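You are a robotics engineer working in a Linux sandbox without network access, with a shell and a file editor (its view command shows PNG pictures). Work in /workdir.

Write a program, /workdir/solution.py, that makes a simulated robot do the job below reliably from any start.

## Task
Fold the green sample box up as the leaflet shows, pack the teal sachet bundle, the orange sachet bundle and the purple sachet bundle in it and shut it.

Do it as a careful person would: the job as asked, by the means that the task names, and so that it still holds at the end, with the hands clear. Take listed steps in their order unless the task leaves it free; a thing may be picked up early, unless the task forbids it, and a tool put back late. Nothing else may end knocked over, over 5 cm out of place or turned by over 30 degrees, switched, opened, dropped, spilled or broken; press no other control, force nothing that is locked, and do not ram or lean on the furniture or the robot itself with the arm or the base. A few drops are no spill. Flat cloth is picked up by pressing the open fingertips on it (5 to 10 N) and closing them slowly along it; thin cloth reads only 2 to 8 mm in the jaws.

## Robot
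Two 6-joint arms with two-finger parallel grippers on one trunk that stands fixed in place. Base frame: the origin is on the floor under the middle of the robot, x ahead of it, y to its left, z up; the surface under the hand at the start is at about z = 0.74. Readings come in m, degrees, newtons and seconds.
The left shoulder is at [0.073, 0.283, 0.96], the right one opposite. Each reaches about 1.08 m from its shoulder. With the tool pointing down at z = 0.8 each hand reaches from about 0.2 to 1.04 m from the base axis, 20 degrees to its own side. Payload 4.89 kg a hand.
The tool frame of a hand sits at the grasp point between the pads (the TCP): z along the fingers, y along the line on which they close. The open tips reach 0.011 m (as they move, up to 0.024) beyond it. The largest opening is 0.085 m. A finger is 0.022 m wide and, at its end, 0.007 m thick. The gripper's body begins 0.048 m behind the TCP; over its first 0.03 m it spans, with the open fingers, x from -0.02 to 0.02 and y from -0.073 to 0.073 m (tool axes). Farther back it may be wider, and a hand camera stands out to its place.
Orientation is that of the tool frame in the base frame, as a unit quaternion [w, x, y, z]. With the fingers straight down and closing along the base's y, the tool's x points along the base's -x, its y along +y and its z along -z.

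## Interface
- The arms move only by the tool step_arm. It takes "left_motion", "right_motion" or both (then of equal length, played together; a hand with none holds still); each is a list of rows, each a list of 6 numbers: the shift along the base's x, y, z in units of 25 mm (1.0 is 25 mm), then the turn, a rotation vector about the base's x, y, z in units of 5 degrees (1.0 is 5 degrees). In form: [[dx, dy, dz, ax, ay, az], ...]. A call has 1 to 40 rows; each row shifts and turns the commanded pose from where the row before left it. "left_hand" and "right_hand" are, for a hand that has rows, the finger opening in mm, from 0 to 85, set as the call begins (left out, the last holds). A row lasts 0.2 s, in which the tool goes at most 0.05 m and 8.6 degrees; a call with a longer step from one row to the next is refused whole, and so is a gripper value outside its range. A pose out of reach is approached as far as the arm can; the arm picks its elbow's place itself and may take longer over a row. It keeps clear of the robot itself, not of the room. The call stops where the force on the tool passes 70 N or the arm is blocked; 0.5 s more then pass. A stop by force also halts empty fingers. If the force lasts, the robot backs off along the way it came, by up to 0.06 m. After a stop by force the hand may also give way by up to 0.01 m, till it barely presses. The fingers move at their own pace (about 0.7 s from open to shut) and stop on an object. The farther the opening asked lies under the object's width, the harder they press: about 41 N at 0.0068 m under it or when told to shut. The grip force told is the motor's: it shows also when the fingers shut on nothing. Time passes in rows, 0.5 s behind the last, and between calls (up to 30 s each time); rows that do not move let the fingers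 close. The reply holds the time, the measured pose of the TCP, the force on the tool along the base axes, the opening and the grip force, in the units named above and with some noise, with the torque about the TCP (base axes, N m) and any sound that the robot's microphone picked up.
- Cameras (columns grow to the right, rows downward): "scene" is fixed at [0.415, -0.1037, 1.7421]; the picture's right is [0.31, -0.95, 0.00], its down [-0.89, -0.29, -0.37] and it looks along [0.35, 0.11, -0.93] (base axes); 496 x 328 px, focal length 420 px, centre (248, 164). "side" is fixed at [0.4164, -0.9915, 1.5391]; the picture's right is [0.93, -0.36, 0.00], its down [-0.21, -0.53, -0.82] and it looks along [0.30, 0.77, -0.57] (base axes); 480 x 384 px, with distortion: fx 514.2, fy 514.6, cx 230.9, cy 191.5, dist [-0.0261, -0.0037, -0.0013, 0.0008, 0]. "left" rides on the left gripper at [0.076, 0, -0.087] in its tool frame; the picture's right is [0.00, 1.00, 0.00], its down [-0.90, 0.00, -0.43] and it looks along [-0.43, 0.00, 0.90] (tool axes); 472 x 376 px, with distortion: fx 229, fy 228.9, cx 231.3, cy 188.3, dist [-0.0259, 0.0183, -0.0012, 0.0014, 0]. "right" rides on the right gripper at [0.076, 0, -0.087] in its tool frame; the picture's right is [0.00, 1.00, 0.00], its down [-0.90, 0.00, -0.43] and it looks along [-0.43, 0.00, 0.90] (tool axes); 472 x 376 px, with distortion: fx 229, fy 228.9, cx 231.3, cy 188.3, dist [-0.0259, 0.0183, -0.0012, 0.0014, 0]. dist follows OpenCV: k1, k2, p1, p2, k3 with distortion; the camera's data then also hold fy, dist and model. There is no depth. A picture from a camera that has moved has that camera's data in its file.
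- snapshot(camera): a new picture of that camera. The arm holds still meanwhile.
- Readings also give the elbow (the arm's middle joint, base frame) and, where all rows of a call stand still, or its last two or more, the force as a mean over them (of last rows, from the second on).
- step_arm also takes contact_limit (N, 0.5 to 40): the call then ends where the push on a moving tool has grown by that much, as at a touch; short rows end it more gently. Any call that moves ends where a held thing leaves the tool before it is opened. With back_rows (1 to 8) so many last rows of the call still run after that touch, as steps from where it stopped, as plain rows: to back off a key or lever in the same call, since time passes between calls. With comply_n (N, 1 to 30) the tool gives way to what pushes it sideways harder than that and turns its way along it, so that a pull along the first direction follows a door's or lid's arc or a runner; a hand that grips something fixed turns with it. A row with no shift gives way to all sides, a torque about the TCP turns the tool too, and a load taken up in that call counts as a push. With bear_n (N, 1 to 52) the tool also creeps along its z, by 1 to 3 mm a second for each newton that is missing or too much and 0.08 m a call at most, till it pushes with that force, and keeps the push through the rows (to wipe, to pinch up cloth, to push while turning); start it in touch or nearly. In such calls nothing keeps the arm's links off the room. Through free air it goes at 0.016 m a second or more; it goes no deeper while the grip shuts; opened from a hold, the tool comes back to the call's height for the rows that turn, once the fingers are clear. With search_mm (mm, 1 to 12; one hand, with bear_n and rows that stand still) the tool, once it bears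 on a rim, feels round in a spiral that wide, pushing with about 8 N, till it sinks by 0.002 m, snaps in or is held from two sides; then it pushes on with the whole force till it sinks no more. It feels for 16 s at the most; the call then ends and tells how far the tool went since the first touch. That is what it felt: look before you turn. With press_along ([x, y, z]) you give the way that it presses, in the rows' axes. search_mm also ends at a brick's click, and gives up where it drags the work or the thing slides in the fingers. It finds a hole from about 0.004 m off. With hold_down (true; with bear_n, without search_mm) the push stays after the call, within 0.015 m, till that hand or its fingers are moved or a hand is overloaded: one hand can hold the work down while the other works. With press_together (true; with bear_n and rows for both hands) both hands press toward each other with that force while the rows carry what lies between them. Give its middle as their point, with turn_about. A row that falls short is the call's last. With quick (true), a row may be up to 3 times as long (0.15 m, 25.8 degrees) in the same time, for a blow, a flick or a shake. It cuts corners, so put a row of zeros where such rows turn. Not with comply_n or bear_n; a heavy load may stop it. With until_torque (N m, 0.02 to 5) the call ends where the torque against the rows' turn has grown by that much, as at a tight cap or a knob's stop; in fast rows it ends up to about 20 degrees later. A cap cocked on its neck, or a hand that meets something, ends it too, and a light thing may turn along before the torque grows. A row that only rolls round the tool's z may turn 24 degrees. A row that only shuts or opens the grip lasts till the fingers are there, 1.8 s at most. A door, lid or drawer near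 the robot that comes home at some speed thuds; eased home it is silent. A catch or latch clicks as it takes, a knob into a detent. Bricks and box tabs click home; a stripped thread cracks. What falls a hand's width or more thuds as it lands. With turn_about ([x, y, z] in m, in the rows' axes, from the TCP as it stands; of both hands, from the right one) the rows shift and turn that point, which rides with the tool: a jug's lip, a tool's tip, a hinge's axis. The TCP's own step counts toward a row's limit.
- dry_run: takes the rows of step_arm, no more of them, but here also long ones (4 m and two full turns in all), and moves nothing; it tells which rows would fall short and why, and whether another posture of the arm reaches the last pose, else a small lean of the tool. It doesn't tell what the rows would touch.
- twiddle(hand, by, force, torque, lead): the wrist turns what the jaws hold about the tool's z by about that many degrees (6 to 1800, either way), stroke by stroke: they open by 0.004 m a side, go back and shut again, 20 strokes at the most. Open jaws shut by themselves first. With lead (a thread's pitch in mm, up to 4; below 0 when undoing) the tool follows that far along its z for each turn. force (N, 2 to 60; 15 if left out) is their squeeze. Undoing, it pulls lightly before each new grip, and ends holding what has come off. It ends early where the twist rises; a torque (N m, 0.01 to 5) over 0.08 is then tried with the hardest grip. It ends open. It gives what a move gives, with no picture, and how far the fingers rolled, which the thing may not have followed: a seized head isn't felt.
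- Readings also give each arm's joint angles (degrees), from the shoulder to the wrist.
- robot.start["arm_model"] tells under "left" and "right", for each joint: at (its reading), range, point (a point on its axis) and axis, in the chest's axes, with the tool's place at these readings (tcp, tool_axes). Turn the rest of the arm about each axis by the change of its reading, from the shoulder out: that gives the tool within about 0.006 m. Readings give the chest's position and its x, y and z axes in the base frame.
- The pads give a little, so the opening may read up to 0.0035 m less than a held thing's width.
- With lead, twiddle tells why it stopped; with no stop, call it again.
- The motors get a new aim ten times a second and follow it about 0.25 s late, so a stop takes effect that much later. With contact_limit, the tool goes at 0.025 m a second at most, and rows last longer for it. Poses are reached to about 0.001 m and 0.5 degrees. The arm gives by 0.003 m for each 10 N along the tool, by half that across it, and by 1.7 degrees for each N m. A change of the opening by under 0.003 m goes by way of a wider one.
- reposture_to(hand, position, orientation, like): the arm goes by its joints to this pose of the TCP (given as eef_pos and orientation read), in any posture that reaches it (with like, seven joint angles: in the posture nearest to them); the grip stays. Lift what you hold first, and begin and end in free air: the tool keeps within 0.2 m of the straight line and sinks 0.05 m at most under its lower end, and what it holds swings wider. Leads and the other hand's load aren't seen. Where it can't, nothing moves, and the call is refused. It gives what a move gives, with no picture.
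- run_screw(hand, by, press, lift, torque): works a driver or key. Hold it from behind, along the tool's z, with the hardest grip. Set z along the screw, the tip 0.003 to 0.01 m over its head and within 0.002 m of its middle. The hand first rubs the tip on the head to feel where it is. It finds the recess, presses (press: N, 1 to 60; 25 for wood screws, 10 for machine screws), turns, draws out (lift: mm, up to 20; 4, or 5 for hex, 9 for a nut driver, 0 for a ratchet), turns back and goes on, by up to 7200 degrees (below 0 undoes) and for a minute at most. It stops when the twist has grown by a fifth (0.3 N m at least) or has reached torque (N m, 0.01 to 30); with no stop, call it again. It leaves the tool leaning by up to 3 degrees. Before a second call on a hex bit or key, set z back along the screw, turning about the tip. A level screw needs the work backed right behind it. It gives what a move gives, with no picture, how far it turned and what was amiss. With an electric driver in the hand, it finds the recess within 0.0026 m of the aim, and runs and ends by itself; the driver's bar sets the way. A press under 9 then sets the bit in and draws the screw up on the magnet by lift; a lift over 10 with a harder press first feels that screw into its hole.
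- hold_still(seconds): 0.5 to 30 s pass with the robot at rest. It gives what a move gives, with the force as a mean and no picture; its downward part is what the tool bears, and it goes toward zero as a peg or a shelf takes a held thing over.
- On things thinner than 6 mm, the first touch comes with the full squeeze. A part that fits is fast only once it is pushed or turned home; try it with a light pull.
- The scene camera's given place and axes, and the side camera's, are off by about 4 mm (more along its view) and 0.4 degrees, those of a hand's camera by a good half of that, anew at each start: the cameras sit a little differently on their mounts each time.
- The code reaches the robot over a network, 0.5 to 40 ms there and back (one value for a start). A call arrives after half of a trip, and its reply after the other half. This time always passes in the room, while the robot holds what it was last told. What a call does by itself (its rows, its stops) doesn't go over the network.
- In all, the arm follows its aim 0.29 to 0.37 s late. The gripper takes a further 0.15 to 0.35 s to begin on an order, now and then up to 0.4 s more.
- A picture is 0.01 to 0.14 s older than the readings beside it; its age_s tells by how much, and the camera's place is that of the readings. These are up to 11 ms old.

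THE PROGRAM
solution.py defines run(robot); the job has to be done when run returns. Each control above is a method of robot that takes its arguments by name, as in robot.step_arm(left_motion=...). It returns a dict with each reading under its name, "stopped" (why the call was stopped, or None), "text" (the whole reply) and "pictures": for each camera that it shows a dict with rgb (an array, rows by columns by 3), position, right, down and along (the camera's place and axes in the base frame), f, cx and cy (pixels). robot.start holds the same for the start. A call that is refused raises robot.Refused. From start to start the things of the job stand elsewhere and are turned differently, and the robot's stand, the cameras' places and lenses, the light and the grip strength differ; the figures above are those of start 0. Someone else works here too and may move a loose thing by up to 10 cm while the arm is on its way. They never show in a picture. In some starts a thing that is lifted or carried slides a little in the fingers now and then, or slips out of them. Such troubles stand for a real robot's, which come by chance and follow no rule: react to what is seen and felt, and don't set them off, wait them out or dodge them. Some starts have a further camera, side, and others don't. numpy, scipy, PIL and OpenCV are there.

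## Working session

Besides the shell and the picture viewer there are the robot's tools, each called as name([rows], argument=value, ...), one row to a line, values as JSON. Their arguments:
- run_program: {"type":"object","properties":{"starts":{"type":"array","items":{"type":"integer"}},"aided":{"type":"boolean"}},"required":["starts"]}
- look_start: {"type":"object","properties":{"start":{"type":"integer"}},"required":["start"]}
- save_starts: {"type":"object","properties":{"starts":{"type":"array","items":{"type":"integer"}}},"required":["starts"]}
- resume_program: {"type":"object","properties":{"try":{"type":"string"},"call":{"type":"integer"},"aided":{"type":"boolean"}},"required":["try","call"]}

Start 0 reads:
time: 0.0
left_eef_pos: [0.687, 0.3433, 1.0211]
left_orientation: [0.0, 0.0, 1.0, 0.0]
left_force: [-1.0, -0.1, 0.4]
left_moment: [-0.02, -0.01, 0.01]
left_opening: 0.085
left_grasp_force: 0.1
left_joint angles: [-5.3, 18.9, 0.0, 85.7, 104.6, 90.0, -5.3]
left_elbow: [0.1978, 0.4279, 1.3638]
right_eef_pos: [0.6421, -0.2933, 1.01]
right_orientation: [0.0, 0.0, 1.0, 0.0]
right_force: [-0.1, 0.7, 0.3]
right_moment: [0.01, 0.0, -0.01]
right_opening: 0.085
right_grasp_force: 0.1
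right_joint angles: [-0.7, 14.6, 0.0, 93.1, 107.7, 90.0, -0.7]
right_elbow: [0.168, -0.4148, 1.371]
chest position: [0.0001, -0.0, 0.9602]
chest axes: [[1.0, 0.0, 0.0], [0.0, 1.0, 0.0], [0.0, 0.0, 1.0]]
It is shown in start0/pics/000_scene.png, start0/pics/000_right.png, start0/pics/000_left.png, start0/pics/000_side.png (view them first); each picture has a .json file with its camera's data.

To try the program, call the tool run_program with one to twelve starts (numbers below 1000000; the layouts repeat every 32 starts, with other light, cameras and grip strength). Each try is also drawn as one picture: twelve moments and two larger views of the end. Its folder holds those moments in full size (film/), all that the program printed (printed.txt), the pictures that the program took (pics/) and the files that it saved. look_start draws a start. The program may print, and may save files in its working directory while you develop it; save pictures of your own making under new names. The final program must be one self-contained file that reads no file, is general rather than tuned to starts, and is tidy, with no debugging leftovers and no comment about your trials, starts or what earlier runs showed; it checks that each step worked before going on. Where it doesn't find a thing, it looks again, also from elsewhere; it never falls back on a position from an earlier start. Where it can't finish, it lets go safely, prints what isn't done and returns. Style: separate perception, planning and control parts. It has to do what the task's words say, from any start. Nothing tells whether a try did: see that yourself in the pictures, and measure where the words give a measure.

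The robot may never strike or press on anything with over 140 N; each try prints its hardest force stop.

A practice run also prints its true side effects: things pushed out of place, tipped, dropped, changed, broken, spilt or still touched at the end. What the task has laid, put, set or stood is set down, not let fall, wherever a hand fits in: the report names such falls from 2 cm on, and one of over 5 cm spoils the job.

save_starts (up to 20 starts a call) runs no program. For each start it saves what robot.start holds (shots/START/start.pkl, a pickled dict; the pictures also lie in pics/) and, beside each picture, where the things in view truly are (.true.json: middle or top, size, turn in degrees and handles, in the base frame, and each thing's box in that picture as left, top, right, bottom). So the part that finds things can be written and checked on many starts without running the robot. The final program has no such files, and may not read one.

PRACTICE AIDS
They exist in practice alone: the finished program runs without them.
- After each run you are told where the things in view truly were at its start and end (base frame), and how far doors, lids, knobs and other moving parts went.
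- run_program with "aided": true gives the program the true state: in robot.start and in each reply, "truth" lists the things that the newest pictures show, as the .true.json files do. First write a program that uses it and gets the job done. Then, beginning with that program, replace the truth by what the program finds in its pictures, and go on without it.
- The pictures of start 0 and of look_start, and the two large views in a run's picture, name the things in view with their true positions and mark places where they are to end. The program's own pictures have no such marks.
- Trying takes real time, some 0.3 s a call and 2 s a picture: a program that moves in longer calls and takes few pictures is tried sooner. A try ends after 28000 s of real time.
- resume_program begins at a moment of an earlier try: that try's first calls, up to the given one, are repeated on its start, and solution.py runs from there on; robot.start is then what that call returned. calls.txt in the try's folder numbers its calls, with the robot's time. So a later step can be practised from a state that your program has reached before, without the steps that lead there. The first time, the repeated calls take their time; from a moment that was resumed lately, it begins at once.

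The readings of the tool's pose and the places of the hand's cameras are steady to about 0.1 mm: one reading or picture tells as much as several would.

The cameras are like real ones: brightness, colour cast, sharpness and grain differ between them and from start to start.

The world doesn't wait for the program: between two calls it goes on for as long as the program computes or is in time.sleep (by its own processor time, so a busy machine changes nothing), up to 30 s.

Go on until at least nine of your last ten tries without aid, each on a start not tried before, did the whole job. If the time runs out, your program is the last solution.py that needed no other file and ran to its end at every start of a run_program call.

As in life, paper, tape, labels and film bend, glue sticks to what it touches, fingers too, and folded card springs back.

```bash
cd /workdir; ls -laR . | head -60; nproc; free -g; python3 -V; pip list 2>/dev/null | head -60
```

```text
.:
total 16
drwxr-xr-x  4 agent agent 4096 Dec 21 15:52 .
drwxr-xr-x 22 root  root  4096 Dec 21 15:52 ..
drwxr-xr-x  2 agent agent 4096 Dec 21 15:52 pics
drwxr-xr-x  3 agent agent 4096 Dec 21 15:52 start0

./pics:
total 8
drwxr-xr-x 2 agent agent 4096 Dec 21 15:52 .
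drwxr-xr-x 4 agent agent 4096 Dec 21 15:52 ..

./start0:
total 12
drwxr-xr-x 3 agent agent 4096 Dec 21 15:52 .
drwxr-xr-x 4 agent agent 4096 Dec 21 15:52 ..
drwxr-xr-x 2 agent agent 4096 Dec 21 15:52 pics

./start0/pics:
total 988
drwxr-xr-x 2 agent agent   4096 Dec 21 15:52 .
drwxr-xr-x 3 agent agent   4096 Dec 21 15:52 ..
-rw-r--r-- 1 agent agent    274 Jan  1  1970 000_left.json
-rw-r--r-- 1 agent agent 226567 Jan  1  1970 000_left.png
-rw-r--r-- 1 agent agent    275 Jan  1  1970 000_right.json
-rw-r--r-- 1 agent agent 220401 Jan  1  1970 000_right.png
-rw-r--r-- 1 agent agent    196 Jan  1  1970 000_scene.json
-rw-r--r-- 1 agent agent 258739 Jan  1  1970 000_scene.png
-rw-r--r-- 1 agent agent    277 Jan  1  1970 000_side.json
-rw-r--r-- 1 agent agent 270780 Jan  1  1970 000_side.png
2
               total        used        free      shared  buff/cache   available
Mem:               3           0           3           0           0           3
Swap:              0           0           0
Python 3.13.15
```

View /workdir/start0/pics/000_scene.png

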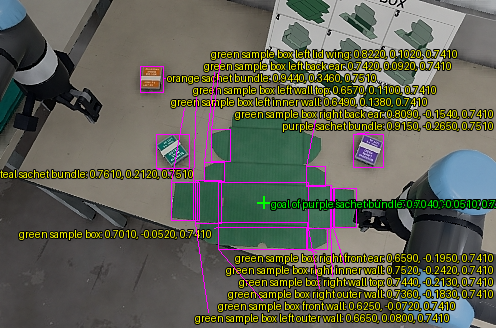

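View /workdir/start0/pics/000_right.png

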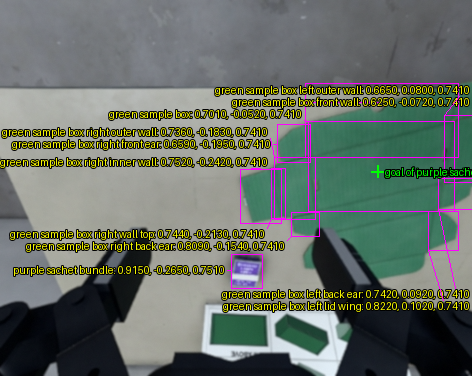

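View /workdir/start0/pics/000_left.png

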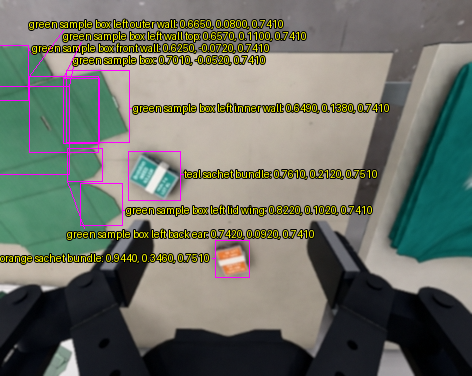

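View /workdir/start0/pics/000_side.png

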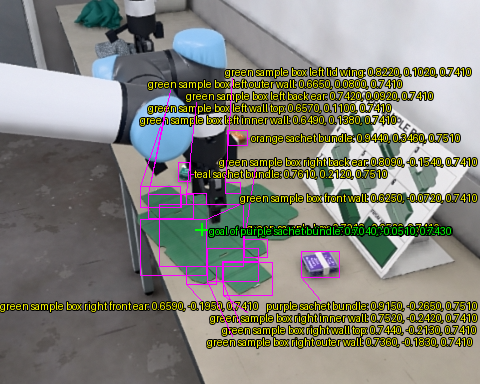

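save_starts(starts=[0,1,2,3,4,5,6,7,8,9,10,11,12,13,14,15])

```text
shots/0: start.pkl, pics/000_scene.true.json, pics/000_right.true.json, pics/000_left.true.json, pics/000_side.true.json
shots/1: start.pkl, pics/000_scene.true.json, pics/000_right.true.json, pics/000_left.true.json, pics/000_side.true.json
shots/2: start.pkl, pics/000_scene.true.json, pics/000_right.true.json, pics/000_left.true.json, pics/000_side.true.json
shots/3: start.pkl, pics/000_scene.true.json, pics/000_right.true.json, pics/000_left.true.json, pics/000_side.true.json
shots/4: start.pkl, pics/000_scene.true.json, pics/000_right.true.json, pics/000_left.true.json, pics/000_side.true.json
shots/5: start.pkl, pics/000_scene.true.json, pics/000_right.true.json, pics/000_left.true.json, pics/000_side.true.json
shots/6: start.pkl, pics/000_scene.true.json, pics/000_right.true.json, pics/000_left.true.json, pics/000_side.true.json
shots/7: start.pkl, pics/000_scene.true.json, pics/000_right.true.json, pics/000_left.true.json, pics/000_side.true.json
shots/8: start.pkl, pics/000_scene.true.json, pics/000_right.true.json, pics/000_left.true.json, pics/000_side.true.json
shots/9: start.pkl, pics/000_scene.true.json, pics/000_right.true.json, pics/000_left.true.json, pics/000_side.true.json
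shots/10: start.pkl, pics/000_scene.true.json, pics/000_right.true.json, pics/000_left.true.json, pics/000_side.true.json
shots/11: start.pkl, pics/000_scene.true.json, pics/000_right.true.json, pics/000_left.true.json, pics/000_side.true.json
shots/12: start.pkl, pics/000_scene.true.json, pics/000_right.true.json, pics/000_left.true.json, pics/000_side.true.json
shots/13: start.pkl, pics/000_scene.true.json, pics/000_right.true.json, pics/000_left.true.json, pics/000_side.true.json
shots/14: start.pkl, pics/000_scene.true.json, pics/000_right.true.json, pics/000_left.true.json, pics/000_side.true.json
shots/15: start.pkl, pics/000_scene.true.json, pics/000_right.true.json, pics/000_left.true.json, pics/000_side.true.json
```

```bash
cd /workdir; cat start0/pics/*.json; python3 -c "
import numpy, scipy, cv2, PIL; print(numpy.__version__, scipy.__version__, cv2.__version__, PIL.__version__)
try:
    import matplotlib; print('mpl')
except Exception as e: print(e)
try:
    import mujoco; print('mujoco')
except Exception as e: print(e)
"; ls shots shots/0 shots/0/pics
```

```text
{"position": [0.6105, 0.3434, 1.109], "right": [-0.0006, 1.0, -0.001], "down": [0.9031, 0.0011, 0.4295], "along": [0.4295, -0.0006, -0.9031], "f": 229.0, "cx": 231.3, "cy": 188.3, "fy": 228.9, "dist": [-0.0259, 0.0183, -0.0012, 0.0014, 0], "model": "radial", "age_s": 0.053}{"position": [0.5657, -0.2932, 1.0974], "right": [-0.0006, 1.0, -0.0008], "down": [0.903, 0.0009, 0.4298], "along": [0.4298, -0.0004, -0.903], "f": 229.0, "cx": 231.3, "cy": 188.3, "fy": 228.9, "dist": [-0.0259, 0.0183, -0.0012, 0.0014, 0], "model": "radial", "age_s": 0.031}{"position": [0.415, -0.1037, 1.7421], "right": [0.3082, -0.9513, 0.0], "down": [-0.885, -0.2867, -0.3668], "along": [0.3489, 0.113, -0.9303], "f": 420.3, "cx":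 248.0, "cy": 164.0, "age_s": 0.028}{"position": [0.4164, -0.9915, 1.5391], "right": [0.9325, -0.3613, 0.0], "down": [-0.206, -0.5317, -0.8215], "along": [0.2968, 0.766, -0.5702], "f": 514.2, "cx": 230.9, "cy": 191.5, "fy": 514.6, "dist": [-0.0261, -0.0037, -0.0013, 0.0008, 0], "model": "radial", "age_s": 0.049}2.3.5 1.16.1 4.12.0 12.3.0
No module named 'matplotlib'
mujoco
shots:
0
1
10
11
12
13
14
15
2
3
4
5
6
7
8
9

shots/0:
pics
start.pkl

shots/0/pics:
000_left.json
000_left.png
000_left.true.json
000_right.json
000_right.png
000_right.true.json
000_scene.json
000_scene.png
000_scene.true.json
000_side.json
000_side.png
000_side.true.json
```

```bash
cd /workdir; python3 -c "
import json,pickle
for c in ['scene']:
    d=json.load(open(f'shots/0/pics/000_{c}.true.json'))
    for t in (d if isinstance(d,list) else d.items()): print(t)
s=pickle.load(open('shots/0/start.pkl','rb'))
for k,v in s.items():
    if k!='pictures': print(k,':',v)
for k,v in s['pictures'].items(): print(k,{a:(b if a!='rgb' else b.shape) for a,b in v.items()})
"
mkdir -p dev; python3 -c "
from PIL import Image
for c in ['scene','side','left','right']:
    im=Image.open(f'shots/0/pics/000_{c}.png'); im.resize((im.width*3,im.height*3),Image.LANCZOS).save(f'dev/s0_{c}.png')
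"
```

```text
('time_s', 0.0)
('things', [{'name': 'green sample box', 'centre': [0.701, -0.052, 0.741], 'size': [0.216, 0.103, 0.003], 'yaw': -75.0, 'tilt': 0, 'foot_top_z': [0.74, 0.743], 'box': [218, 182, 308, 227]}, {'name': 'teal sachet bundle', 'centre': [0.761, 0.212, 0.751], 'size': [0.069, 0.052, 0.022], 'yaw': -124.0, 'tilt': 0, 'foot_top_z': [0.74, 0.762], 'box': [156, 134, 189, 168]}, {'name': 'green sample box inside', 'top': [0.704, -0.051, 0.743], 'size': [0.172, 0.076], 'yaw': -75.0}, {'name': 'orange sachet bundle', 'centre': [0.944, 0.346, 0.751], 'size': [0.069, 0.052, 0.022], 'yaw': 16.0, 'tilt': 0, 'foot_top_z': [0.74, 0.762], 'box': [140, 66, 163, 92]}, {'name': 'purple sachet bundle', 'centre': [0.915, -0.265, 0.751], 'size': [0.069, 0.052, 0.022], 'yaw': 174.0, 'tilt': 0, 'foot_top_z': [0.74, 0.762], 'box': [353, 134, 383, 167]}, {'name': 'green sample box right front ear', 'centre': [0.659, -0.195, 0.741], 'handles': [[0.667, -0.21, 0.741]], 'moves': 'turns', 'axis': [-0.97, -0.26, 0.0], 'pivot': [0.651, -0.174, 0.741], 'now': -0.0, 'shut_open': [90.0, 0.0], 'box': [306, 228, 327, 249]}, {'name': 'green sample box right inner wall', 'centre': [0.752, -0.242, 0.741], 'handles': [[0.757, -0.26, 0.741]], 'moves': 'turns', 'axis': [-0.97, -0.26, 0.0], 'pivot': [0.745, -0.216, 0.741], 'now': 0.0, 'shut_open': [90.0, 0.0], 'box': [333, 188, 356, 227]}, {'name': 'green sample box right wall top', 'centre': [0.744, -0.213, 0.741], 'moves': 'turns', 'axis': [-0.97, -0.26, 0.0], 'pivot': [0.743, -0.209, 0.741], 'now': 0.0, 'shut_open': [90.0, 0.0], 'box': [330, 188, 334, 227]}, {'name': 'green sample box right outer wall', 'centre': [0.736, -0.183, 0.741], 'moves': 'turns', 'axis': [-0.97, -0.26, 0.0], 'pivot': [0.729, -0.156, 0.741], 'now': -0.0, 'shut_open':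 [90.0, 0.0], 'box': [308, 185, 331, 228]}, {'name': 'green sample box right back ear', 'centre': [0.809, -0.154, 0.741], 'handles': [[0.809, -0.172, 0.741]], 'moves': 'turns', 'axis': [-0.97, -0.26, 0.0], 'pivot': [0.805, -0.132, 0.741], 'now': 0.0, 'shut_open': [90.0, 0.0], 'box': [306, 166, 325, 186]}, {'name': 'green sample box front wall', 'centre': [0.625, -0.072, 0.741], 'moves': 'turns', 'axis': [-0.26, 0.97, 0.0], 'pivot': [0.651, -0.065, 0.741], 'now': 0.0, 'shut_open': [90.0, 0.0], 'box': [218, 222, 307, 249]}, {'name': 'green sample box left inner wall', 'centre': [0.649, 0.138, 0.741], 'handles': [[0.644, 0.157, 0.741]], 'moves': 'turns', 'axis': [0.97, 0.26, 0.0], 'pivot': [0.656, 0.113, 0.741], 'now': 0.0, 'shut_open': [90.0, 0.0], 'box': [171, 182, 197, 220]}, {'name': 'green sample box left wall top', 'centre': [0.657, 0.11, 0.741], 'moves': 'turns', 'axis': [0.97, 0.26, 0.0], 'pivot': [0.658, 0.106, 0.741], 'now': -0.0, 'shut_open': [90.0, 0.0], 'box': [193, 182, 199, 220]}, {'name': 'green sample box left back ear', 'centre': [0.742, 0.092, 0.741], 'handles': [[0.734, 0.107, 0.741]], 'moves': 'turns', 'axis': [0.97, 0.26, 0.0], 'pivot': [0.75, 0.07, 0.741], 'now': 0.0, 'shut_open': [90.0, 0.0], 'box': [204, 162, 224, 181]}, {'name': 'green sample box left outer wall', 'centre': [0.665, 0.08, 0.741], 'moves': 'turns', 'axis': [0.97, 0.26, 0.0], 'pivot': [0.672, 0.053, 0.741], 'now': -0.0, 'shut_open': [90.0, 0.0], 'box': [195, 180, 221, 223]}, {'name': 'green sample box left lid wing', 'centre': [0.822, 0.102, 0.741], 'handles': [[0.827, 0.122, 0.741]], 'moves': 'turns', 'axis': [0.97, 0.26, 0.0], 'pivot': [0.825, 0.082, 0.741], 'now': 0.0, 'shut_open': [90.0, 0.0], 'box': [211, 129, 230, 161]}])
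stopped : None
text : time: 0.0
left_eef_pos: [0.687, 0.3433, 1.0211]
left_orientation: [0.0, 0.0, 1.0, 0.0]
left_force: [-1.0, -0.1, 0.4]
left_moment: [-0.02, -0.01, 0.01]
left_opening: 0.085
left_grasp_force: 0.1
left_joint angles: [-5.3, 18.9, 0.0, 85.7, 104.6, 90.0, -5.3]
left_elbow: [0.1978, 0.4279, 1.3638]
right_eef_pos: [0.6421, -0.2933, 1.01]
right_orientation: [0.0, 0.0, 1.0, 0.0]
right_force: [-0.1, 0.7, 0.3]
right_moment: [0.01, 0.0, -0.01]
right_opening: 0.085
right_grasp_force: 0.1
right_joint angles: [-0.7, 14.6, 0.0, 93.1, 107.7, 90.0, -0.7]
right_elbow: [0.168, -0.4148, 1.371]
chest position: [0.0001, -0.0, 0.9602]
chest axes: [[1.0, 0.0, 0.0], [0.0, 1.0, 0.0], [0.0, 0.0, 1.0]]
time : 0.0
left_eef_pos : [0.687, 0.3433, 1.0211]
left_orientation : [0.0, 0.0, 1.0, 0.0]
left_force : [-1.0, -0.1, 0.4]
left_moment : [-0.02, -0.01, 0.01]
left_opening : 0.085
left_grasp_force : 0.1
left_joint angles : [-5.3, 18.9, 0.0, 85.7, 104.6, 90.0, -5.3]
left_elbow : [0.1978, 0.4279, 1.3638]
right_eef_pos : [0.6421, -0.2933, 1.01]
right_orientation : [0.0, 0.0, 1.0, 0.0]
right_force : [-0.1, 0.7, 0.3]
right_moment : [0.01, 0.0, -0.01]
right_opening : 0.085
right_grasp_force : 0.1
right_joint angles : [-0.7, 14.6, 0.0, 93.1, 107.7, 90.0, -0.7]
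right_elbow : [0.168, -0.4148, 1.371]
chest position : [0.0001, -0.0, 0.9602]
chest axes : [[1.0, 0.0, 0.0], [0.0, 1.0, 0.0], [0.0, 0.0, 1.0]]
arm_model : {'left': {'at': [-5.29, 18.94, 0.0, 85.69, 104.63, 89.98, -5.28], 'range': [[-170.0, 170.0], [-95.0, 112.0], [0.0, 0.0], [2.0, 164.0], [-66.0, 273.0], [-170.0, 170.0], [-175.0, 175.0]], 'point': [[0.06, 0.42, 0.0], [0.0727, 0.2826, 0.0], [0.0727, 0.2826, 0.0], [0.198, 0.4257, 0.402], [0.5757, 0.4607, 0.303], [0.5874, 0.3342, 0.303], [0.687, 0.3434, 0.203]], 'axis': [[0.0, 0.0, -1.0], [-0.0921, 0.9957, 0.0], [0.0, 0.0, 0.0], [-0.0921, 0.9957, 0.0], [0.0921, -0.9957, 0.0], [0.9957, 0.0921, 0.0], [0.0, 0.0003, 1.0]], 'slides': [False, False, False, False, False, False, False], 'tcp': [0.687, 0.3434, 0.061], 'tool_axes': [[-1.0, 0.0, 0.0], [0.0, 1.0, -0.0003], [0.0, -0.0003, -1.0]]}, 'right': {'at': [-0.71, 14.61, 0.0, 93.09, 107.7, 90.0, -0.71], 'range': [[-170.0, 170.0], [-95.0, 112.0], [0.0, 0.0], [2.0, 164.0], [-66.0, 273.0], [-170.0, 170.0], [-175.0, 175.0]], 'point': [[0.06, -0.42, 0.0], [0.0617, -0.282, 0.0], [0.0617, -0.282, 0.0], [0.1673, -0.4143, 0.4113], [0.5407, -0.4189, 0.2921], [0.5423, -0.2919, 0.2921], [0.6423, -0.2932, 0.1921]], 'axis': [[0.0, 0.0, 1.0], [0.0124, 0.9999, 0.0], [0.0, 0.0, 0.0], [0.0124, 0.9999, 0.0], [-0.0124, -0.9999, 0.0], [-0.9999, 0.0124, 0.0001], [-0.0001, 0.0, -1.0]], 'slides': [False, False, False, False, False, False, False], 'tcp': [0.6423, -0.2932, 0.05], 'tool_axes': [[-1.0, 0.0, 0.0001], [0.0, 1.0, 0.0], [-0.0001, 0.0, -1.0]]}}
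scene {'position': array([ 0.415 , -0.1037,  1.7421]), 'right': array([ 0.3082, -0.9513,  0.    ]), 'down': array([-0.885 , -0.2867, -0.3668]), 'along': array([ 0.3489,  0.113 , -0.9303]), 'f': 420.3, 'cx': 248.0, 'cy': 164.0, 'age_s': 0.028, 'rgb': (328, 496, 3)}
right {'position': array([ 0.5657, -0.2932,  1.0974]), 'right': array([-6.e-04,  1.e+00, -8.e-04]), 'down': array([9.030e-01, 9.000e-04, 4.298e-01]), 'along': array([ 4.298e-01, -4.000e-04, -9.030e-01]), 'f': 229.0, 'cx': 231.3, 'cy': 188.3, 'fy': 228.9, 'dist': array([-0.0259,  0.0183, -0.0012,  0.0014,  0.    ]), 'model': 'radial', 'age_s': 0.031, 'rgb': (376, 472, 3)}
left {'position': array([0.6105, 0.3434, 1.109 ]), 'right': array([-6.e-04,  1.e+00, -1.e-03]), 'down': array([0.9031, 0.0011, 0.4295]), 'along': array([ 4.295e-01, -6.000e-04, -9.031e-01]), 'f': 229.0, 'cx': 231.3, 'cy': 188.3, 'fy': 228.9, 'dist': array([-0.0259,  0.0183, -0.0012,  0.0014,  0.    ]), 'model': 'radial', 'age_s': 0.053, 'rgb': (376, 472, 3)}
side {'position': array([ 0.4164, -0.9915,  1.5391]), 'right': array([ 0.9325, -0.3613,  0.    ]), 'down': array([-0.206 , -0.5317, -0.8215]), 'along': array([ 0.2968,  0.766 , -0.5702]), 'f': 514.2, 'cx': 230.9, 'cy': 191.5, 'fy': 514.6, 'dist': array([-0.0261, -0.0037, -0.0013,  0.0008,  0.    ]), 'model': 'radial', 'age_s': 0.049, 'rgb': (384, 480, 3)}
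```

View /workdir/dev/s0_scene.png

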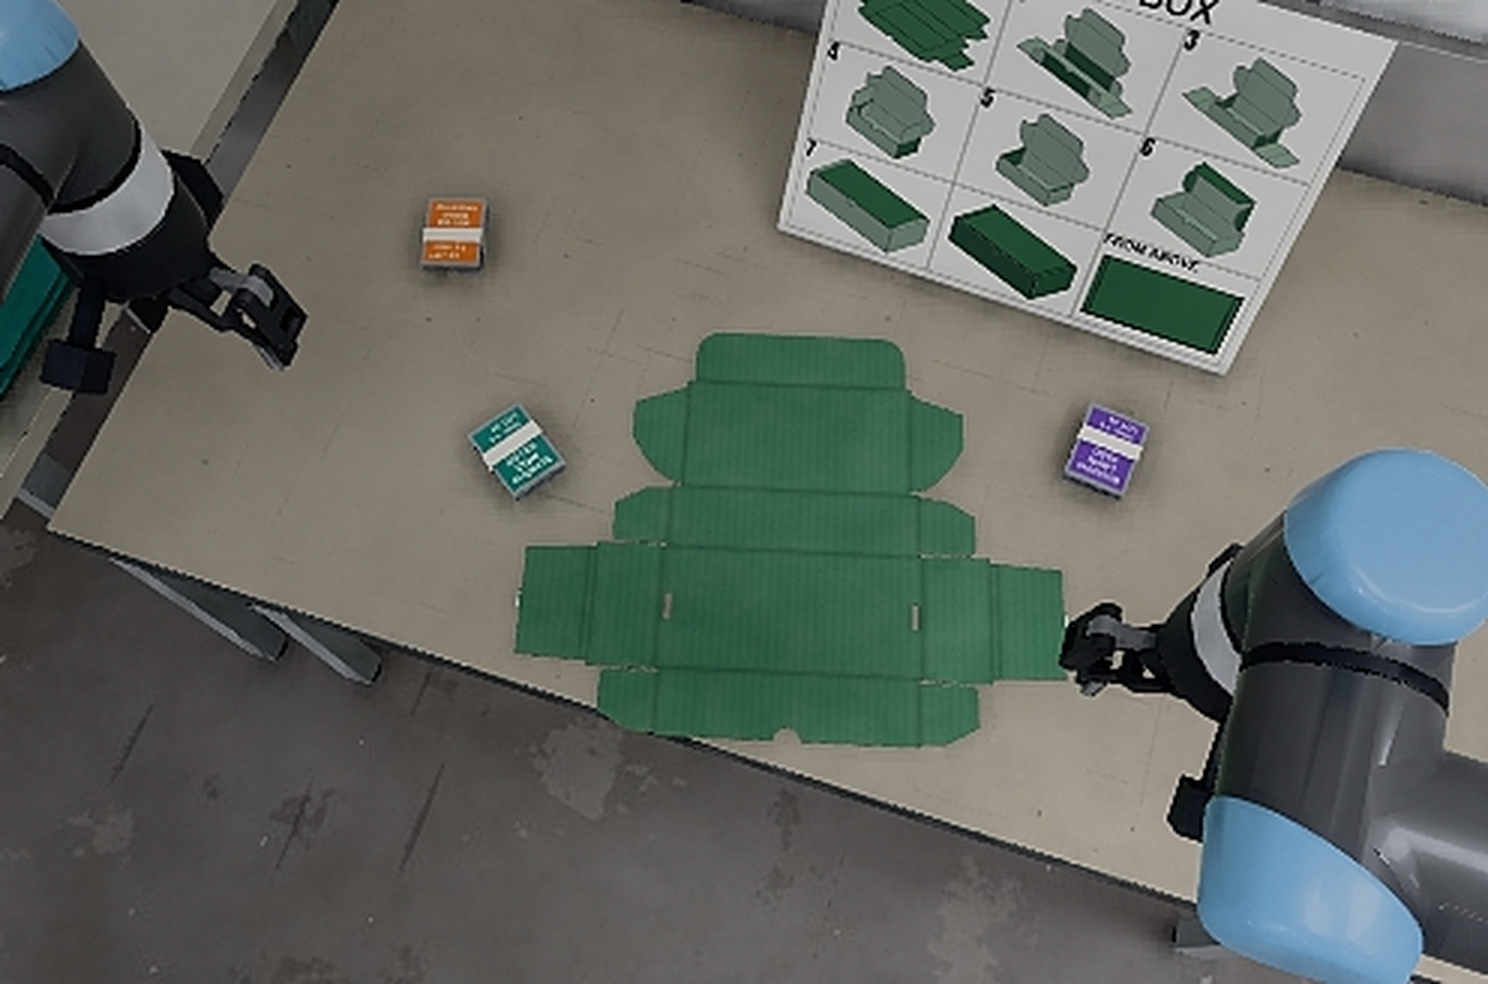

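View /workdir/dev/s0_side.png

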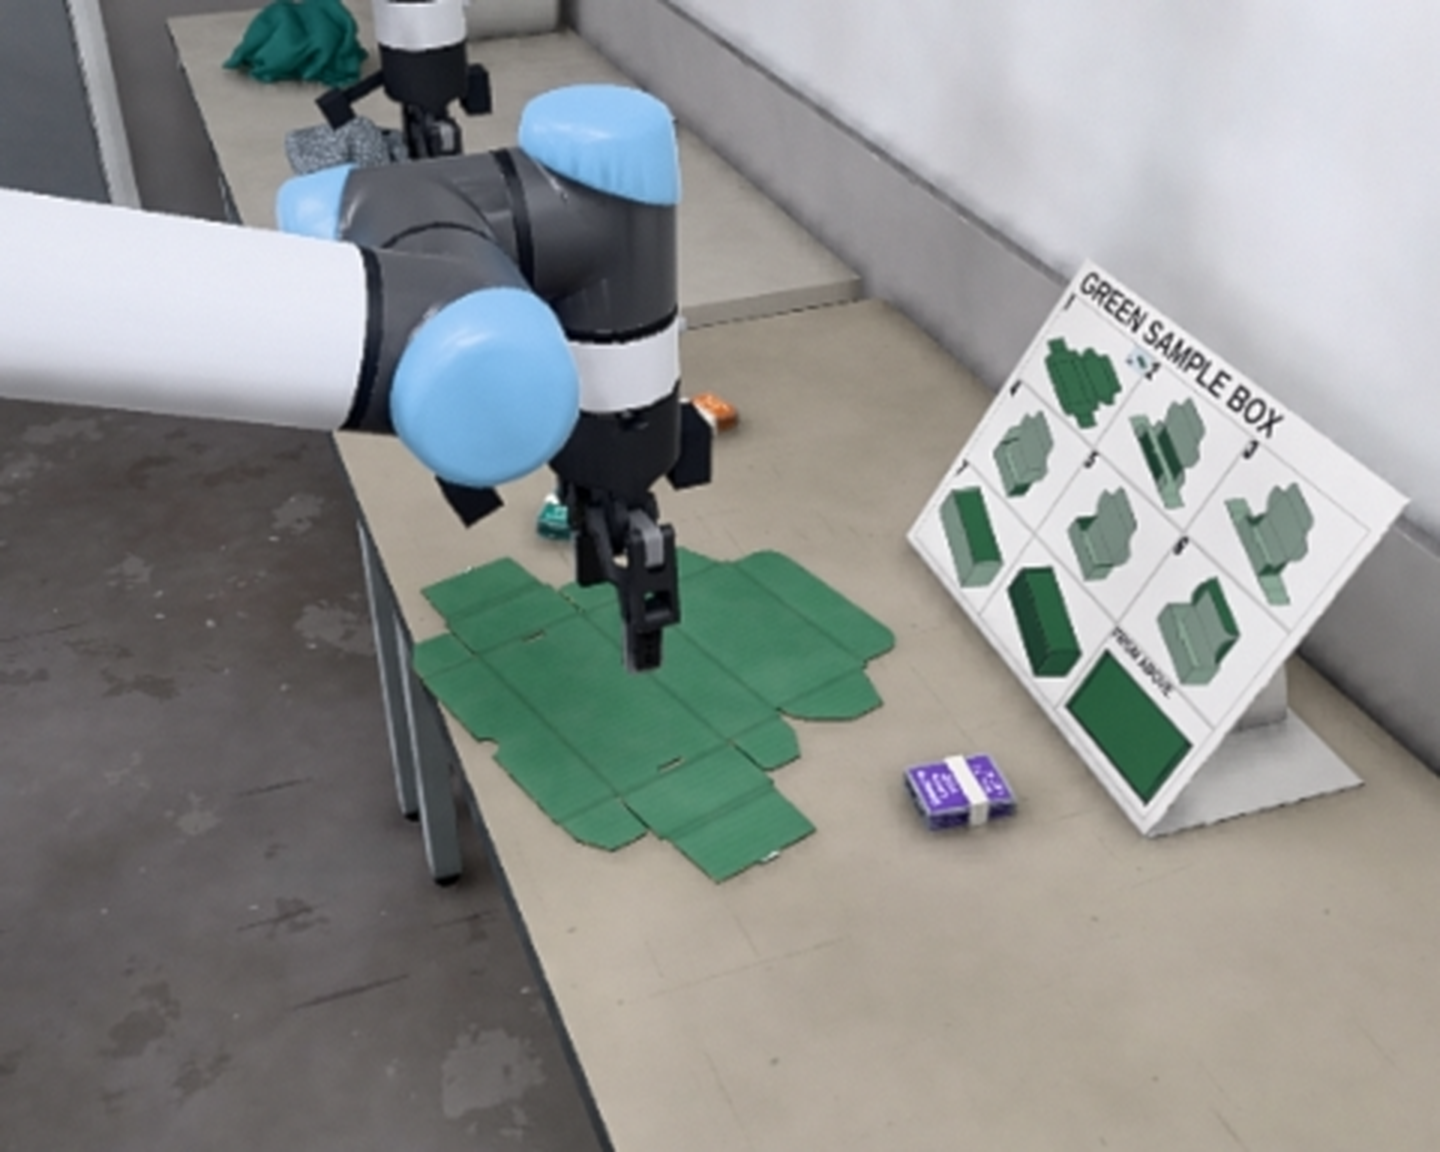

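save_starts(starts=[16,17,18,19,20,21,22,23,24,25,26,27,28,29,30,31])

```text
shots/16: start.pkl, pics/000_scene.true.json, pics/000_right.true.json, pics/000_left.true.json, pics/000_side.true.json
shots/17: start.pkl, pics/000_scene.true.json, pics/000_right.true.json, pics/000_left.true.json, pics/000_side.true.json
shots/18: start.pkl, pics/000_scene.true.json, pics/000_right.true.json, pics/000_left.true.json, pics/000_side.true.json
shots/19: start.pkl, pics/000_scene.true.json, pics/000_right.true.json, pics/000_left.true.json, pics/000_side.true.json
shots/20: start.pkl, pics/000_scene.true.json, pics/000_right.true.json, pics/000_left.true.json, pics/000_side.true.json
shots/21: start.pkl, pics/000_scene.true.json, pics/000_right.true.json, pics/000_left.true.json, pics/000_side.true.json
shots/22: start.pkl, pics/000_scene.true.json, pics/000_right.true.json, pics/000_left.true.json, pics/000_side.true.json
shots/23: start.pkl, pics/000_scene.true.json, pics/000_right.true.json, pics/000_left.true.json, pics/000_side.true.json
shots/24: start.pkl, pics/000_scene.true.json, pics/000_right.true.json, pics/000_left.true.json, pics/000_side.true.json
shots/25: start.pkl, pics/000_scene.true.json, pics/000_right.true.json, pics/000_left.true.json, pics/000_side.true.json
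shots/26: start.pkl, pics/000_scene.true.json, pics/000_right.true.json, pics/000_left.true.json, pics/000_side.true.json
shots/27: start.pkl, pics/000_scene.true.json, pics/000_right.true.json, pics/000_left.true.json, pics/000_side.true.json
shots/28: start.pkl, pics/000_scene.true.json, pics/000_right.true.json, pics/000_left.true.json, pics/000_side.true.json
shots/29: start.pkl, pics/000_scene.true.json, pics/000_right.true.json, pics/000_left.true.json, pics/000_side.true.json
shots/30: start.pkl, pics/000_scene.true.json, pics/000_right.true.json, pics/000_left.true.json, pics/000_side.true.json
shots/31: start.pkl, pics/000_scene.true.json, pics/000_right.true.json, pics/000_left.true.json, pics/000_side.true.json
```

```bash
cd /workdir; cat > dev/sheet.py <<'E'
import sys
from PIL import Image, ImageDraw
def sheet(files,out,cols=4,scale=1.0,labels=None):
    ims=[Image.open(f).convert('RGB') for f in files]
    w=int(max(i.width for i in ims)*scale); h=int(max(i.height for i in ims)*scale)
    rows=(len(ims)+cols-1)//cols
    S=Image.new('RGB',(w*cols,h*rows))
    for k,im in enumerate(ims):
        im=im.resize((int(im.width*scale),int(im.height*scale)),Image.LANCZOS)
        ImageDraw.Draw(im).text((3,3),labels[k] if labels else files[k][-28:],fill=(255,255,0))
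        S.paste(im,((k%cols)*w,(k//cols)*h))
    S.save(out)
if __name__=='__main__':
    sheet(sys.argv[4:],sys.argv[1],int(sys.argv[2]),float(sys.argv[3]))
E
python3 dev/sheet.py dev/a.png 4 1 $(for i in $(seq 0 15); do echo shots/$i/pics/000_scene.png; done)
python3 dev/sheet.py dev/b.png 4 1 $(for i in $(seq 16 31); do echo shots/$i/pics/000_scene.png; done)
python3 - <<'E'
import json,glob,pickle
for i in range(32):
    T={}
    for f in glob.glob(f'shots/{i}/pics/*.true.json'):
        for t in json.load(open(f))['things']: T[t['name']]=t
    s=pickle.load(open(f'shots/{i}/start.pkl','rb'))
    print(i,list(s['pictures']), s['left_eef_pos'],s['right_eef_pos'],s['chest position'])
    for n,t in T.items():
        if 'size' in t and 'inside' not in n: print('    ',n,t.get('centre'),t['size'],t['yaw'])
E
```

```text
0 ['scene', 'right', 'left', 'side'] [0.687, 0.3433, 1.0211] [0.6421, -0.2933, 1.01] [0.0001, -0.0, 0.9602]
     green sample box [0.701, -0.052, 0.741] [0.216, 0.103, 0.003] -75.0
     teal sachet bundle [0.761, 0.212, 0.751] [0.069, 0.052, 0.022] -124.0
     orange sachet bundle [0.944, 0.346, 0.751] [0.069, 0.052, 0.022] 16.0
     purple sachet bundle [0.915, -0.265, 0.751] [0.069, 0.052, 0.022] 174.0
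1 ['scene', 'right', 'left', 'side'] [0.6192, 0.3369, 0.9795] [0.5408, -0.2566, 1.0402] [-0.0001, 0.0001, 0.96]
     green sample box [0.722, -0.048, 0.741] [0.216, 0.103, 0.003] -81.0
     teal sachet bundle [0.781, 0.33, 0.751] [0.069, 0.052, 0.022] -62.0
     orange sachet bundle [0.866, 0.218, 0.751] [0.069, 0.052, 0.022] -179.0
     purple sachet bundle [0.883, -0.323, 0.751] [0.069, 0.052, 0.022] 21.0
2 ['scene', 'right', 'left', 'side'] [0.5801, 0.2153, 0.9816] [0.5314, -0.1779, 1.0613] [-0.0, -0.0, 0.9599]
     green sample box [0.808, -0.042, 0.741] [0.216, 0.103, 0.003] 144.0
     teal sachet bundle [0.778, 0.309, 0.751] [0.069, 0.052, 0.022] -162.0
     orange sachet bundle [0.905, 0.241, 0.751] [0.069, 0.052, 0.022] 114.0
     purple sachet bundle [0.874, -0.304, 0.751] [0.069, 0.052, 0.022] 73.0
3 ['scene', 'right', 'left', 'side'] [0.6159, 0.2523, 1.003] [0.5417, -0.1431, 1.0299] [-0.0001, -0.0001, 0.9596]
     green sample box [0.754, -0.014, 0.741] [0.216, 0.103, 0.003] -65.0
     teal sachet bundle [0.778, 0.306, 0.751] [0.069, 0.052, 0.022] -166.0
     orange sachet bundle [0.9, 0.257, 0.751] [0.069, 0.052, 0.022] -47.0
     purple sachet bundle [0.664, -0.253, 0.751] [0.069, 0.052, 0.022] -149.0
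4 ['scene', 'right', 'left', 'side'] [0.5925, 0.1831, 1.0215] [0.6381, -0.2905, 1.0264] [0.0001, -0.0002, 0.9602]
     green sample box [0.801, -0.095, 0.741] [0.216, 0.103, 0.003] 150.0
     teal sachet bundle [0.725, 0.149, 0.751] [0.069, 0.052, 0.022] 66.0
     orange sachet bundle [0.845, 0.188, 0.751] [0.069, 0.052, 0.022] 57.0
     purple sachet bundle [0.799, -0.408, 0.751] [0.069, 0.052, 0.022] 6.0
5 ['scene', 'right', 'left', 'side'] [0.5645, 0.4006, 1.0099] [0.6253, -0.1065, 1.0328] [-0.0, 0.0002, 0.96]
     green sample box [0.753, 0.073, 0.742] [0.216, 0.103, 0.003] -105.0
     teal sachet bundle [0.849, 0.364, 0.751] [0.069, 0.052, 0.022] -174.0
     orange sachet bundle [0.941, 0.354, 0.751] [0.069, 0.052, 0.022] 122.0
     purple sachet bundle [0.868, -0.22, 0.751] [0.069, 0.052, 0.022] -14.0
6 ['scene', 'right', 'left', 'side'] [0.6248, 0.264, 1.0036] [0.656, -0.2567, 1.0465] [-0.0001, -0.0001, 0.96]
     green sample box [0.825, -0.024, 0.741] [0.216, 0.103, 0.003] 123.0
     teal sachet bundle [0.91, 0.219, 0.751] [0.069, 0.052, 0.022] -58.0
     orange sachet bundle [0.914, 0.36, 0.751] [0.069, 0.052, 0.022] -87.0
     purple sachet bundle [0.815, -0.368, 0.751] [0.069, 0.052, 0.022] 136.0
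7 ['scene', 'right', 'left', 'side'] [0.6022, 0.2737, 0.9803] [0.5464, -0.125, 1.0133] [0.0001, -0.0001, 0.96]
     green sample box [0.771, 0.015, 0.741] [0.216, 0.103, 0.003] -47.0
     teal sachet bundle [0.776, 0.346, 0.751] [0.069, 0.052, 0.022] -123.0
     orange sachet bundle [0.671, 0.303, 0.751] [0.069, 0.052, 0.022] 81.0
     purple sachet bundle [0.785, -0.318, 0.751] [0.069, 0.052, 0.022] -79.0
8 ['scene', 'right', 'left', 'side'] [0.6234, 0.3391, 1.0601] [0.53, -0.1827, 1.038] [-0.0, -0.0001, 0.9601]
     green sample box [0.723, 0.003, 0.741] [0.216, 0.103, 0.003] -110.0
     teal sachet bundle [0.968, 0.304, 0.751] [0.069, 0.052, 0.022] 138.0
     orange sachet bundle [0.708, 0.37, 0.751] [0.069, 0.052, 0.022] -2.0
     purple sachet bundle [0.945, -0.228, 0.751] [0.069, 0.052, 0.022] -155.0
9 ['scene', 'right', 'left', 'side'] [0.6287, 0.2694, 1.0566] [0.5923, -0.2473, 1.0617] [-0.0, -0.0001, 0.9598]
     green sample box [0.744, -0.015, 0.741] [0.216, 0.103, 0.003] -107.0
     teal sachet bundle [0.742, 0.294, 0.751] [0.069, 0.052, 0.022] 138.0
     orange sachet bundle [1.002, 0.347, 0.751] [0.069, 0.052, 0.022] 84.0
     purple sachet bundle [0.852, -0.275, 0.751] [0.069, 0.052, 0.022] 39.0
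10 ['scene', 'right', 'left', 'side'] [0.6595, 0.2696, 1.0359] [0.6024, -0.2463, 0.977] [0.0001, -0.0, 0.9601]
     green sample box [0.754, -0.076, 0.741] [0.216, 0.103, 0.003] -84.0
     teal sachet bundle [0.961, 0.222, 0.751] [0.069, 0.052, 0.022] 21.0
     orange sachet bundle [0.847, 0.176, 0.751] [0.069, 0.052, 0.022] 88.0
     purple sachet bundle [0.759, -0.42, 0.751] [0.069, 0.052, 0.022] 101.0
11 ['scene', 'right', 'left', 'side'] [0.6353, 0.3255, 0.9938] [0.5476, -0.12, 1.0743] [-0.0, 0.0002, 0.96]
     green sample box [0.884, 0.083, 0.741] [0.216, 0.103, 0.003] 97.0
     teal sachet bundle [0.794, 0.381, 0.751] [0.069, 0.052, 0.022] 85.0
     orange sachet bundle [0.723, 0.278, 0.751] [0.069, 0.052, 0.022] -67.0
     purple sachet bundle [0.757, -0.34, 0.751] [0.069, 0.052, 0.022] -177.0
12 ['scene', 'right', 'left', 'side'] [0.6638, 0.2263, 0.9746] [0.6683, -0.3154, 1.017] [0.0001, -0.0003, 0.9599]
     green sample box [0.866, -0.057, 0.741] [0.216, 0.103, 0.003] 98.0
     teal sachet bundle [0.739, 0.205, 0.751] [0.069, 0.052, 0.022] 176.0
     orange sachet bundle [1.051, 0.052, 0.751] [0.069, 0.052, 0.022] 165.0
     purple sachet bundle [0.897, -0.356, 0.751] [0.069, 0.052, 0.022] 61.0
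13 ['scene', 'right', 'left', 'side'] [0.5008, 0.2517, 1.0554] [0.5955, -0.2494, 1.0808] [-0.0, -0.0, 0.9599]
     green sample box [0.861, 0.036, 0.741] [0.216, 0.103, 0.003] 93.0
     teal sachet bundle [0.664, 0.304, 0.751] [0.069, 0.052, 0.022] 96.0
     orange sachet bundle [0.843, 0.4, 0.751] [0.069, 0.052, 0.022] -173.0
     purple sachet bundle [0.752, -0.336, 0.751] [0.069, 0.052, 0.022] 71.0
14 ['scene', 'right', 'left', 'side'] [0.5797, 0.1859, 1.0054] [0.5275, -0.3119, 1.0049] [0.0001, 0.0, 0.9601]
     green sample box [0.762, -0.119, 0.741] [0.216, 0.103, 0.003] -126.0
     teal sachet bundle [0.81, 0.22, 0.751] [0.069, 0.052, 0.022] -48.0
     orange sachet bundle [0.692, 0.202, 0.751] [0.069, 0.052, 0.022] -43.0
     purple sachet bundle [0.74, -0.434, 0.751] [0.069, 0.052, 0.022] -137.0
15 ['scene', 'right', 'left', 'side'] [0.6039, 0.2707, 1.0254] [0.5673, -0.2849, 1.0682] [0.0, 0.0, 0.9599]
     green sample box [0.858, -0.135, 0.741] [0.216, 0.103, 0.003] 119.0
     teal sachet bundle [0.807, 0.205, 0.751] [0.069, 0.052, 0.022] -75.0
     orange sachet bundle [0.823, 0.313, 0.751] [0.069, 0.052, 0.022] 137.0
     purple sachet bundle [0.864, -0.352, 0.751] [0.069, 0.052, 0.022] 105.0
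16 ['scene', 'right', 'left', 'side'] [0.5001, 0.3437, 1.0613] [0.6155, -0.1447, 1.0122] [-0.0, 0.0, 0.96]
     green sample box [0.709, 0.105, 0.741] [0.216, 0.103, 0.003] -102.0
     teal sachet bundle [0.65, 0.37, 0.751] [0.069, 0.052, 0.022] -169.0
     orange sachet bundle [1.006, 0.404, 0.751] [0.069, 0.052, 0.022] 91.0
     purple sachet bundle [0.758, -0.312, 0.751] [0.069, 0.052, 0.022] -92.0
17 ['scene', 'right', 'left', 'side'] [0.5722, 0.2973, 1.0507] [0.6914, -0.2469, 1.0136] [0.0002, 0.0001, 0.9601]
     green sample box [0.876, -0.028, 0.741] [0.216, 0.103, 0.003] 99.0
     teal sachet bundle [0.969, 0.37, 0.751] [0.069, 0.052, 0.022] -29.0
     orange sachet bundle [0.712, 0.174, 0.751] [0.069, 0.052, 0.022] 18.0
     purple sachet bundle [0.827, -0.42, 0.751] [0.069, 0.052, 0.022] -151.0
18 ['scene', 'right', 'left', 'side'] [0.6259, 0.3577, 1.0268] [0.6585, -0.2023, 1.0071] [-0.0, -0.0, 0.96]
     green sample box [0.732, 0.031, 0.741] [0.216, 0.103, 0.003] -67.0
     teal sachet bundle [0.656, 0.353, 0.751] [0.069, 0.052, 0.022] -173.0
     orange sachet bundle [0.841, 0.38, 0.751] [0.069, 0.052, 0.022] -101.0
     purple sachet bundle [0.924, -0.15, 0.751] [0.069, 0.052, 0.022] 12.0
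19 ['scene', 'right', 'left', 'side'] [0.6184, 0.3607, 1.0303] [0.5369, -0.1608, 1.0735] [-0.0, 0.0, 0.9602]
     green sample box [0.787, -0.012, 0.741] [0.216, 0.103, 0.003] -60.0
     teal sachet bundle [0.755, 0.269, 0.751] [0.069, 0.052, 0.022] 120.0
     orange sachet bundle [0.836, 0.389, 0.751] [0.069, 0.052, 0.022] -36.0
     purple sachet bundle [0.706, -0.437, 0.751] [0.069, 0.052, 0.022] -24.0
20 ['scene', 'right', 'left', 'side'] [0.5716, 0.16, 1.0793] [0.6726, -0.3006, 1.0717] [0.0002, -0.0001, 0.9599]
     green sample box [0.754, -0.066, 0.741] [0.216, 0.103, 0.003] -101.0
     teal sachet bundle [0.937, 0.154, 0.751] [0.069, 0.052, 0.022] 136.0
     orange sachet bundle [0.756, 0.254, 0.751] [0.069, 0.052, 0.022] 45.0
     purple sachet bundle [0.754, -0.37, 0.751] [0.069, 0.052, 0.022] 30.0
21 ['scene', 'right', 'left', 'side'] [0.7269, 0.3365, 0.992] [0.5906, -0.249, 1.0546] [-0.0001, 0.0001, 0.96]
     green sample box [0.807, 0.021, 0.741] [0.216, 0.103, 0.003] -91.0
     teal sachet bundle [0.954, 0.249, 0.751] [0.069, 0.052, 0.022] -42.0
     orange sachet bundle [0.828, 0.338, 0.751] [0.069, 0.052, 0.022] -64.0
     purple sachet bundle [0.851, -0.321, 0.751] [0.069, 0.052, 0.022] -83.0
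22 ['scene', 'right', 'left', 'side'] [0.5351, 0.2835, 0.9841] [0.6772, -0.3381, 1.078] [-0.0, -0.0, 0.9601]
     green sample box [0.752, -0.021, 0.741] [0.216, 0.103, 0.003] -67.0
     teal sachet bundle [0.996, 0.259, 0.751] [0.069, 0.052, 0.022] 124.0
     orange sachet bundle [0.826, 0.293, 0.751] [0.069, 0.052, 0.022] -156.0
     purple sachet bundle [0.91, -0.363, 0.751] [0.069, 0.052, 0.022] 117.0
23 ['scene', 'right', 'left', 'side'] [0.6162, 0.2521, 0.9728] [0.5531, -0.2512, 1.035] [-0.0001, -0.0001, 0.96]
     green sample box [0.747, -0.014, 0.741] [0.216, 0.103, 0.003] -115.0
     teal sachet bundle [0.731, 0.385, 0.751] [0.069, 0.052, 0.022] -40.0
     orange sachet bundle [0.886, 0.304, 0.751] [0.069, 0.052, 0.022] 104.0
     purple sachet bundle [0.89, -0.397, 0.751] [0.069, 0.052, 0.022] 179.0
24 ['scene', 'right', 'left', 'side'] [0.542, 0.1434, 1.0029] [0.7032, -0.3826, 0.9785] [-0.0001, 0.0001, 0.96]
     green sample box [0.804, -0.25, 0.741] [0.216, 0.103, 0.003] 98.0
     teal sachet bundle [0.759, 0.296, 0.751] [0.069, 0.052, 0.022] -47.0
     orange sachet bundle [0.801, 0.051, 0.751] [0.069, 0.052, 0.022] -94.0
     purple sachet bundle [1.033, -0.403, 0.751] [0.069, 0.052, 0.022] 115.0
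25 ['scene', 'right', 'left', 'side'] [0.5866, 0.1742, 1.007] [0.6396, -0.2635, 1.0722] [-0.0, 0.0, 0.96]
     green sample box [0.83, -0.106, 0.741] [0.216, 0.103, 0.003] 51.0
     teal sachet bundle [0.894, 0.212, 0.751] [0.069, 0.052, 0.022] -48.0
     orange sachet bundle [1.04, 0.194, 0.751] [0.069, 0.052, 0.022] -174.0
     purple sachet bundle [0.802, -0.335, 0.751] [0.069, 0.052, 0.022] 21.0
26 ['scene', 'right', 'left', 'side'] [0.5651, 0.2312, 1.0319] [0.6849, -0.2434, 1.0347] [0.0, 0.0001, 0.9601]
     green sample box [0.757, -0.049, 0.741] [0.216, 0.103, 0.003] -128.0
     teal sachet bundle [0.78, 0.288, 0.751] [0.069, 0.052, 0.022] 38.0
     orange sachet bundle [1.011, 0.248, 0.751] [0.069, 0.052, 0.022] -161.0
     purple sachet bundle [0.887, -0.429, 0.751] [0.069, 0.052, 0.022] -88.0
27 ['scene', 'right', 'left', 'side'] [0.5161, 0.2186, 1.0786] [0.6473, -0.3525, 1.0089] [0.0001, 0.0, 0.96]
     green sample box [0.774, -0.024, 0.741] [0.216, 0.103, 0.003] -83.0
     teal sachet bundle [0.708, 0.262, 0.751] [0.069, 0.052, 0.022] 49.0
     orange sachet bundle [1.009, 0.223, 0.751] [0.069, 0.052, 0.022] -148.0
     purple sachet bundle [0.887, -0.417, 0.751] [0.069, 0.052, 0.022] -66.0
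28 ['scene', 'right', 'left', 'side'] [0.6108, 0.3431, 1.0441] [0.6504, -0.2273, 1.0743] [0.0001, -0.0001, 0.9601]
     green sample box [0.727, 0.057, 0.741] [0.216, 0.103, 0.003] -86.0
     teal sachet bundle [0.907, 0.413, 0.751] [0.069, 0.052, 0.022] 140.0
     orange sachet bundle [0.923, 0.306, 0.751] [0.069, 0.052, 0.022] -144.0
     purple sachet bundle [0.769, -0.236, 0.751] [0.069, 0.052, 0.022] -114.0
29 ['scene', 'right', 'left', 'side'] [0.6221, 0.3229, 1.0125] [0.5817, -0.2062, 1.0157] [0.0001, 0.0001, 0.9598]
     green sample box [0.858, -0.032, 0.741] [0.216, 0.103, 0.003] 116.0
     teal sachet bundle [0.913, 0.259, 0.751] [0.069, 0.052, 0.022] 56.0
     orange sachet bundle [0.718, 0.466, 0.751] [0.069, 0.052, 0.022] -119.0
     purple sachet bundle [0.797, -0.286, 0.751] [0.069, 0.052, 0.022] 130.0
30 ['scene', 'right', 'left', 'side'] [0.6967, 0.343, 1.0262] [0.5374, -0.1596, 1.0054] [-0.0001, -0.0001, 0.9599]
     green sample box [0.731, -0.018, 0.741] [0.216, 0.103, 0.003] -82.0
     teal sachet bundle [0.992, 0.413, 0.751] [0.069, 0.052, 0.022] 130.0
     orange sachet bundle [0.839, 0.353, 0.751] [0.069, 0.052, 0.022] 4.0
     purple sachet bundle [0.775, -0.326, 0.751] [0.069, 0.052, 0.022] 41.0
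31 ['scene', 'right', 'left', 'side'] [0.6899, 0.2007, 1.0164] [0.5102, -0.306, 1.0356] [0.0001, 0.0001, 0.96]
     green sample box [0.755, -0.127, 0.741] [0.216, 0.103, 0.003] -75.0
     teal sachet bundle [0.801, 0.169, 0.751] [0.069, 0.052, 0.022] 97.0
     orange sachet bundle [0.925, 0.164, 0.751] [0.069, 0.052, 0.022] -87.0
     purple sachet bundle [0.875, -0.413, 0.751] [0.069, 0.052, 0.022] -167.0
```

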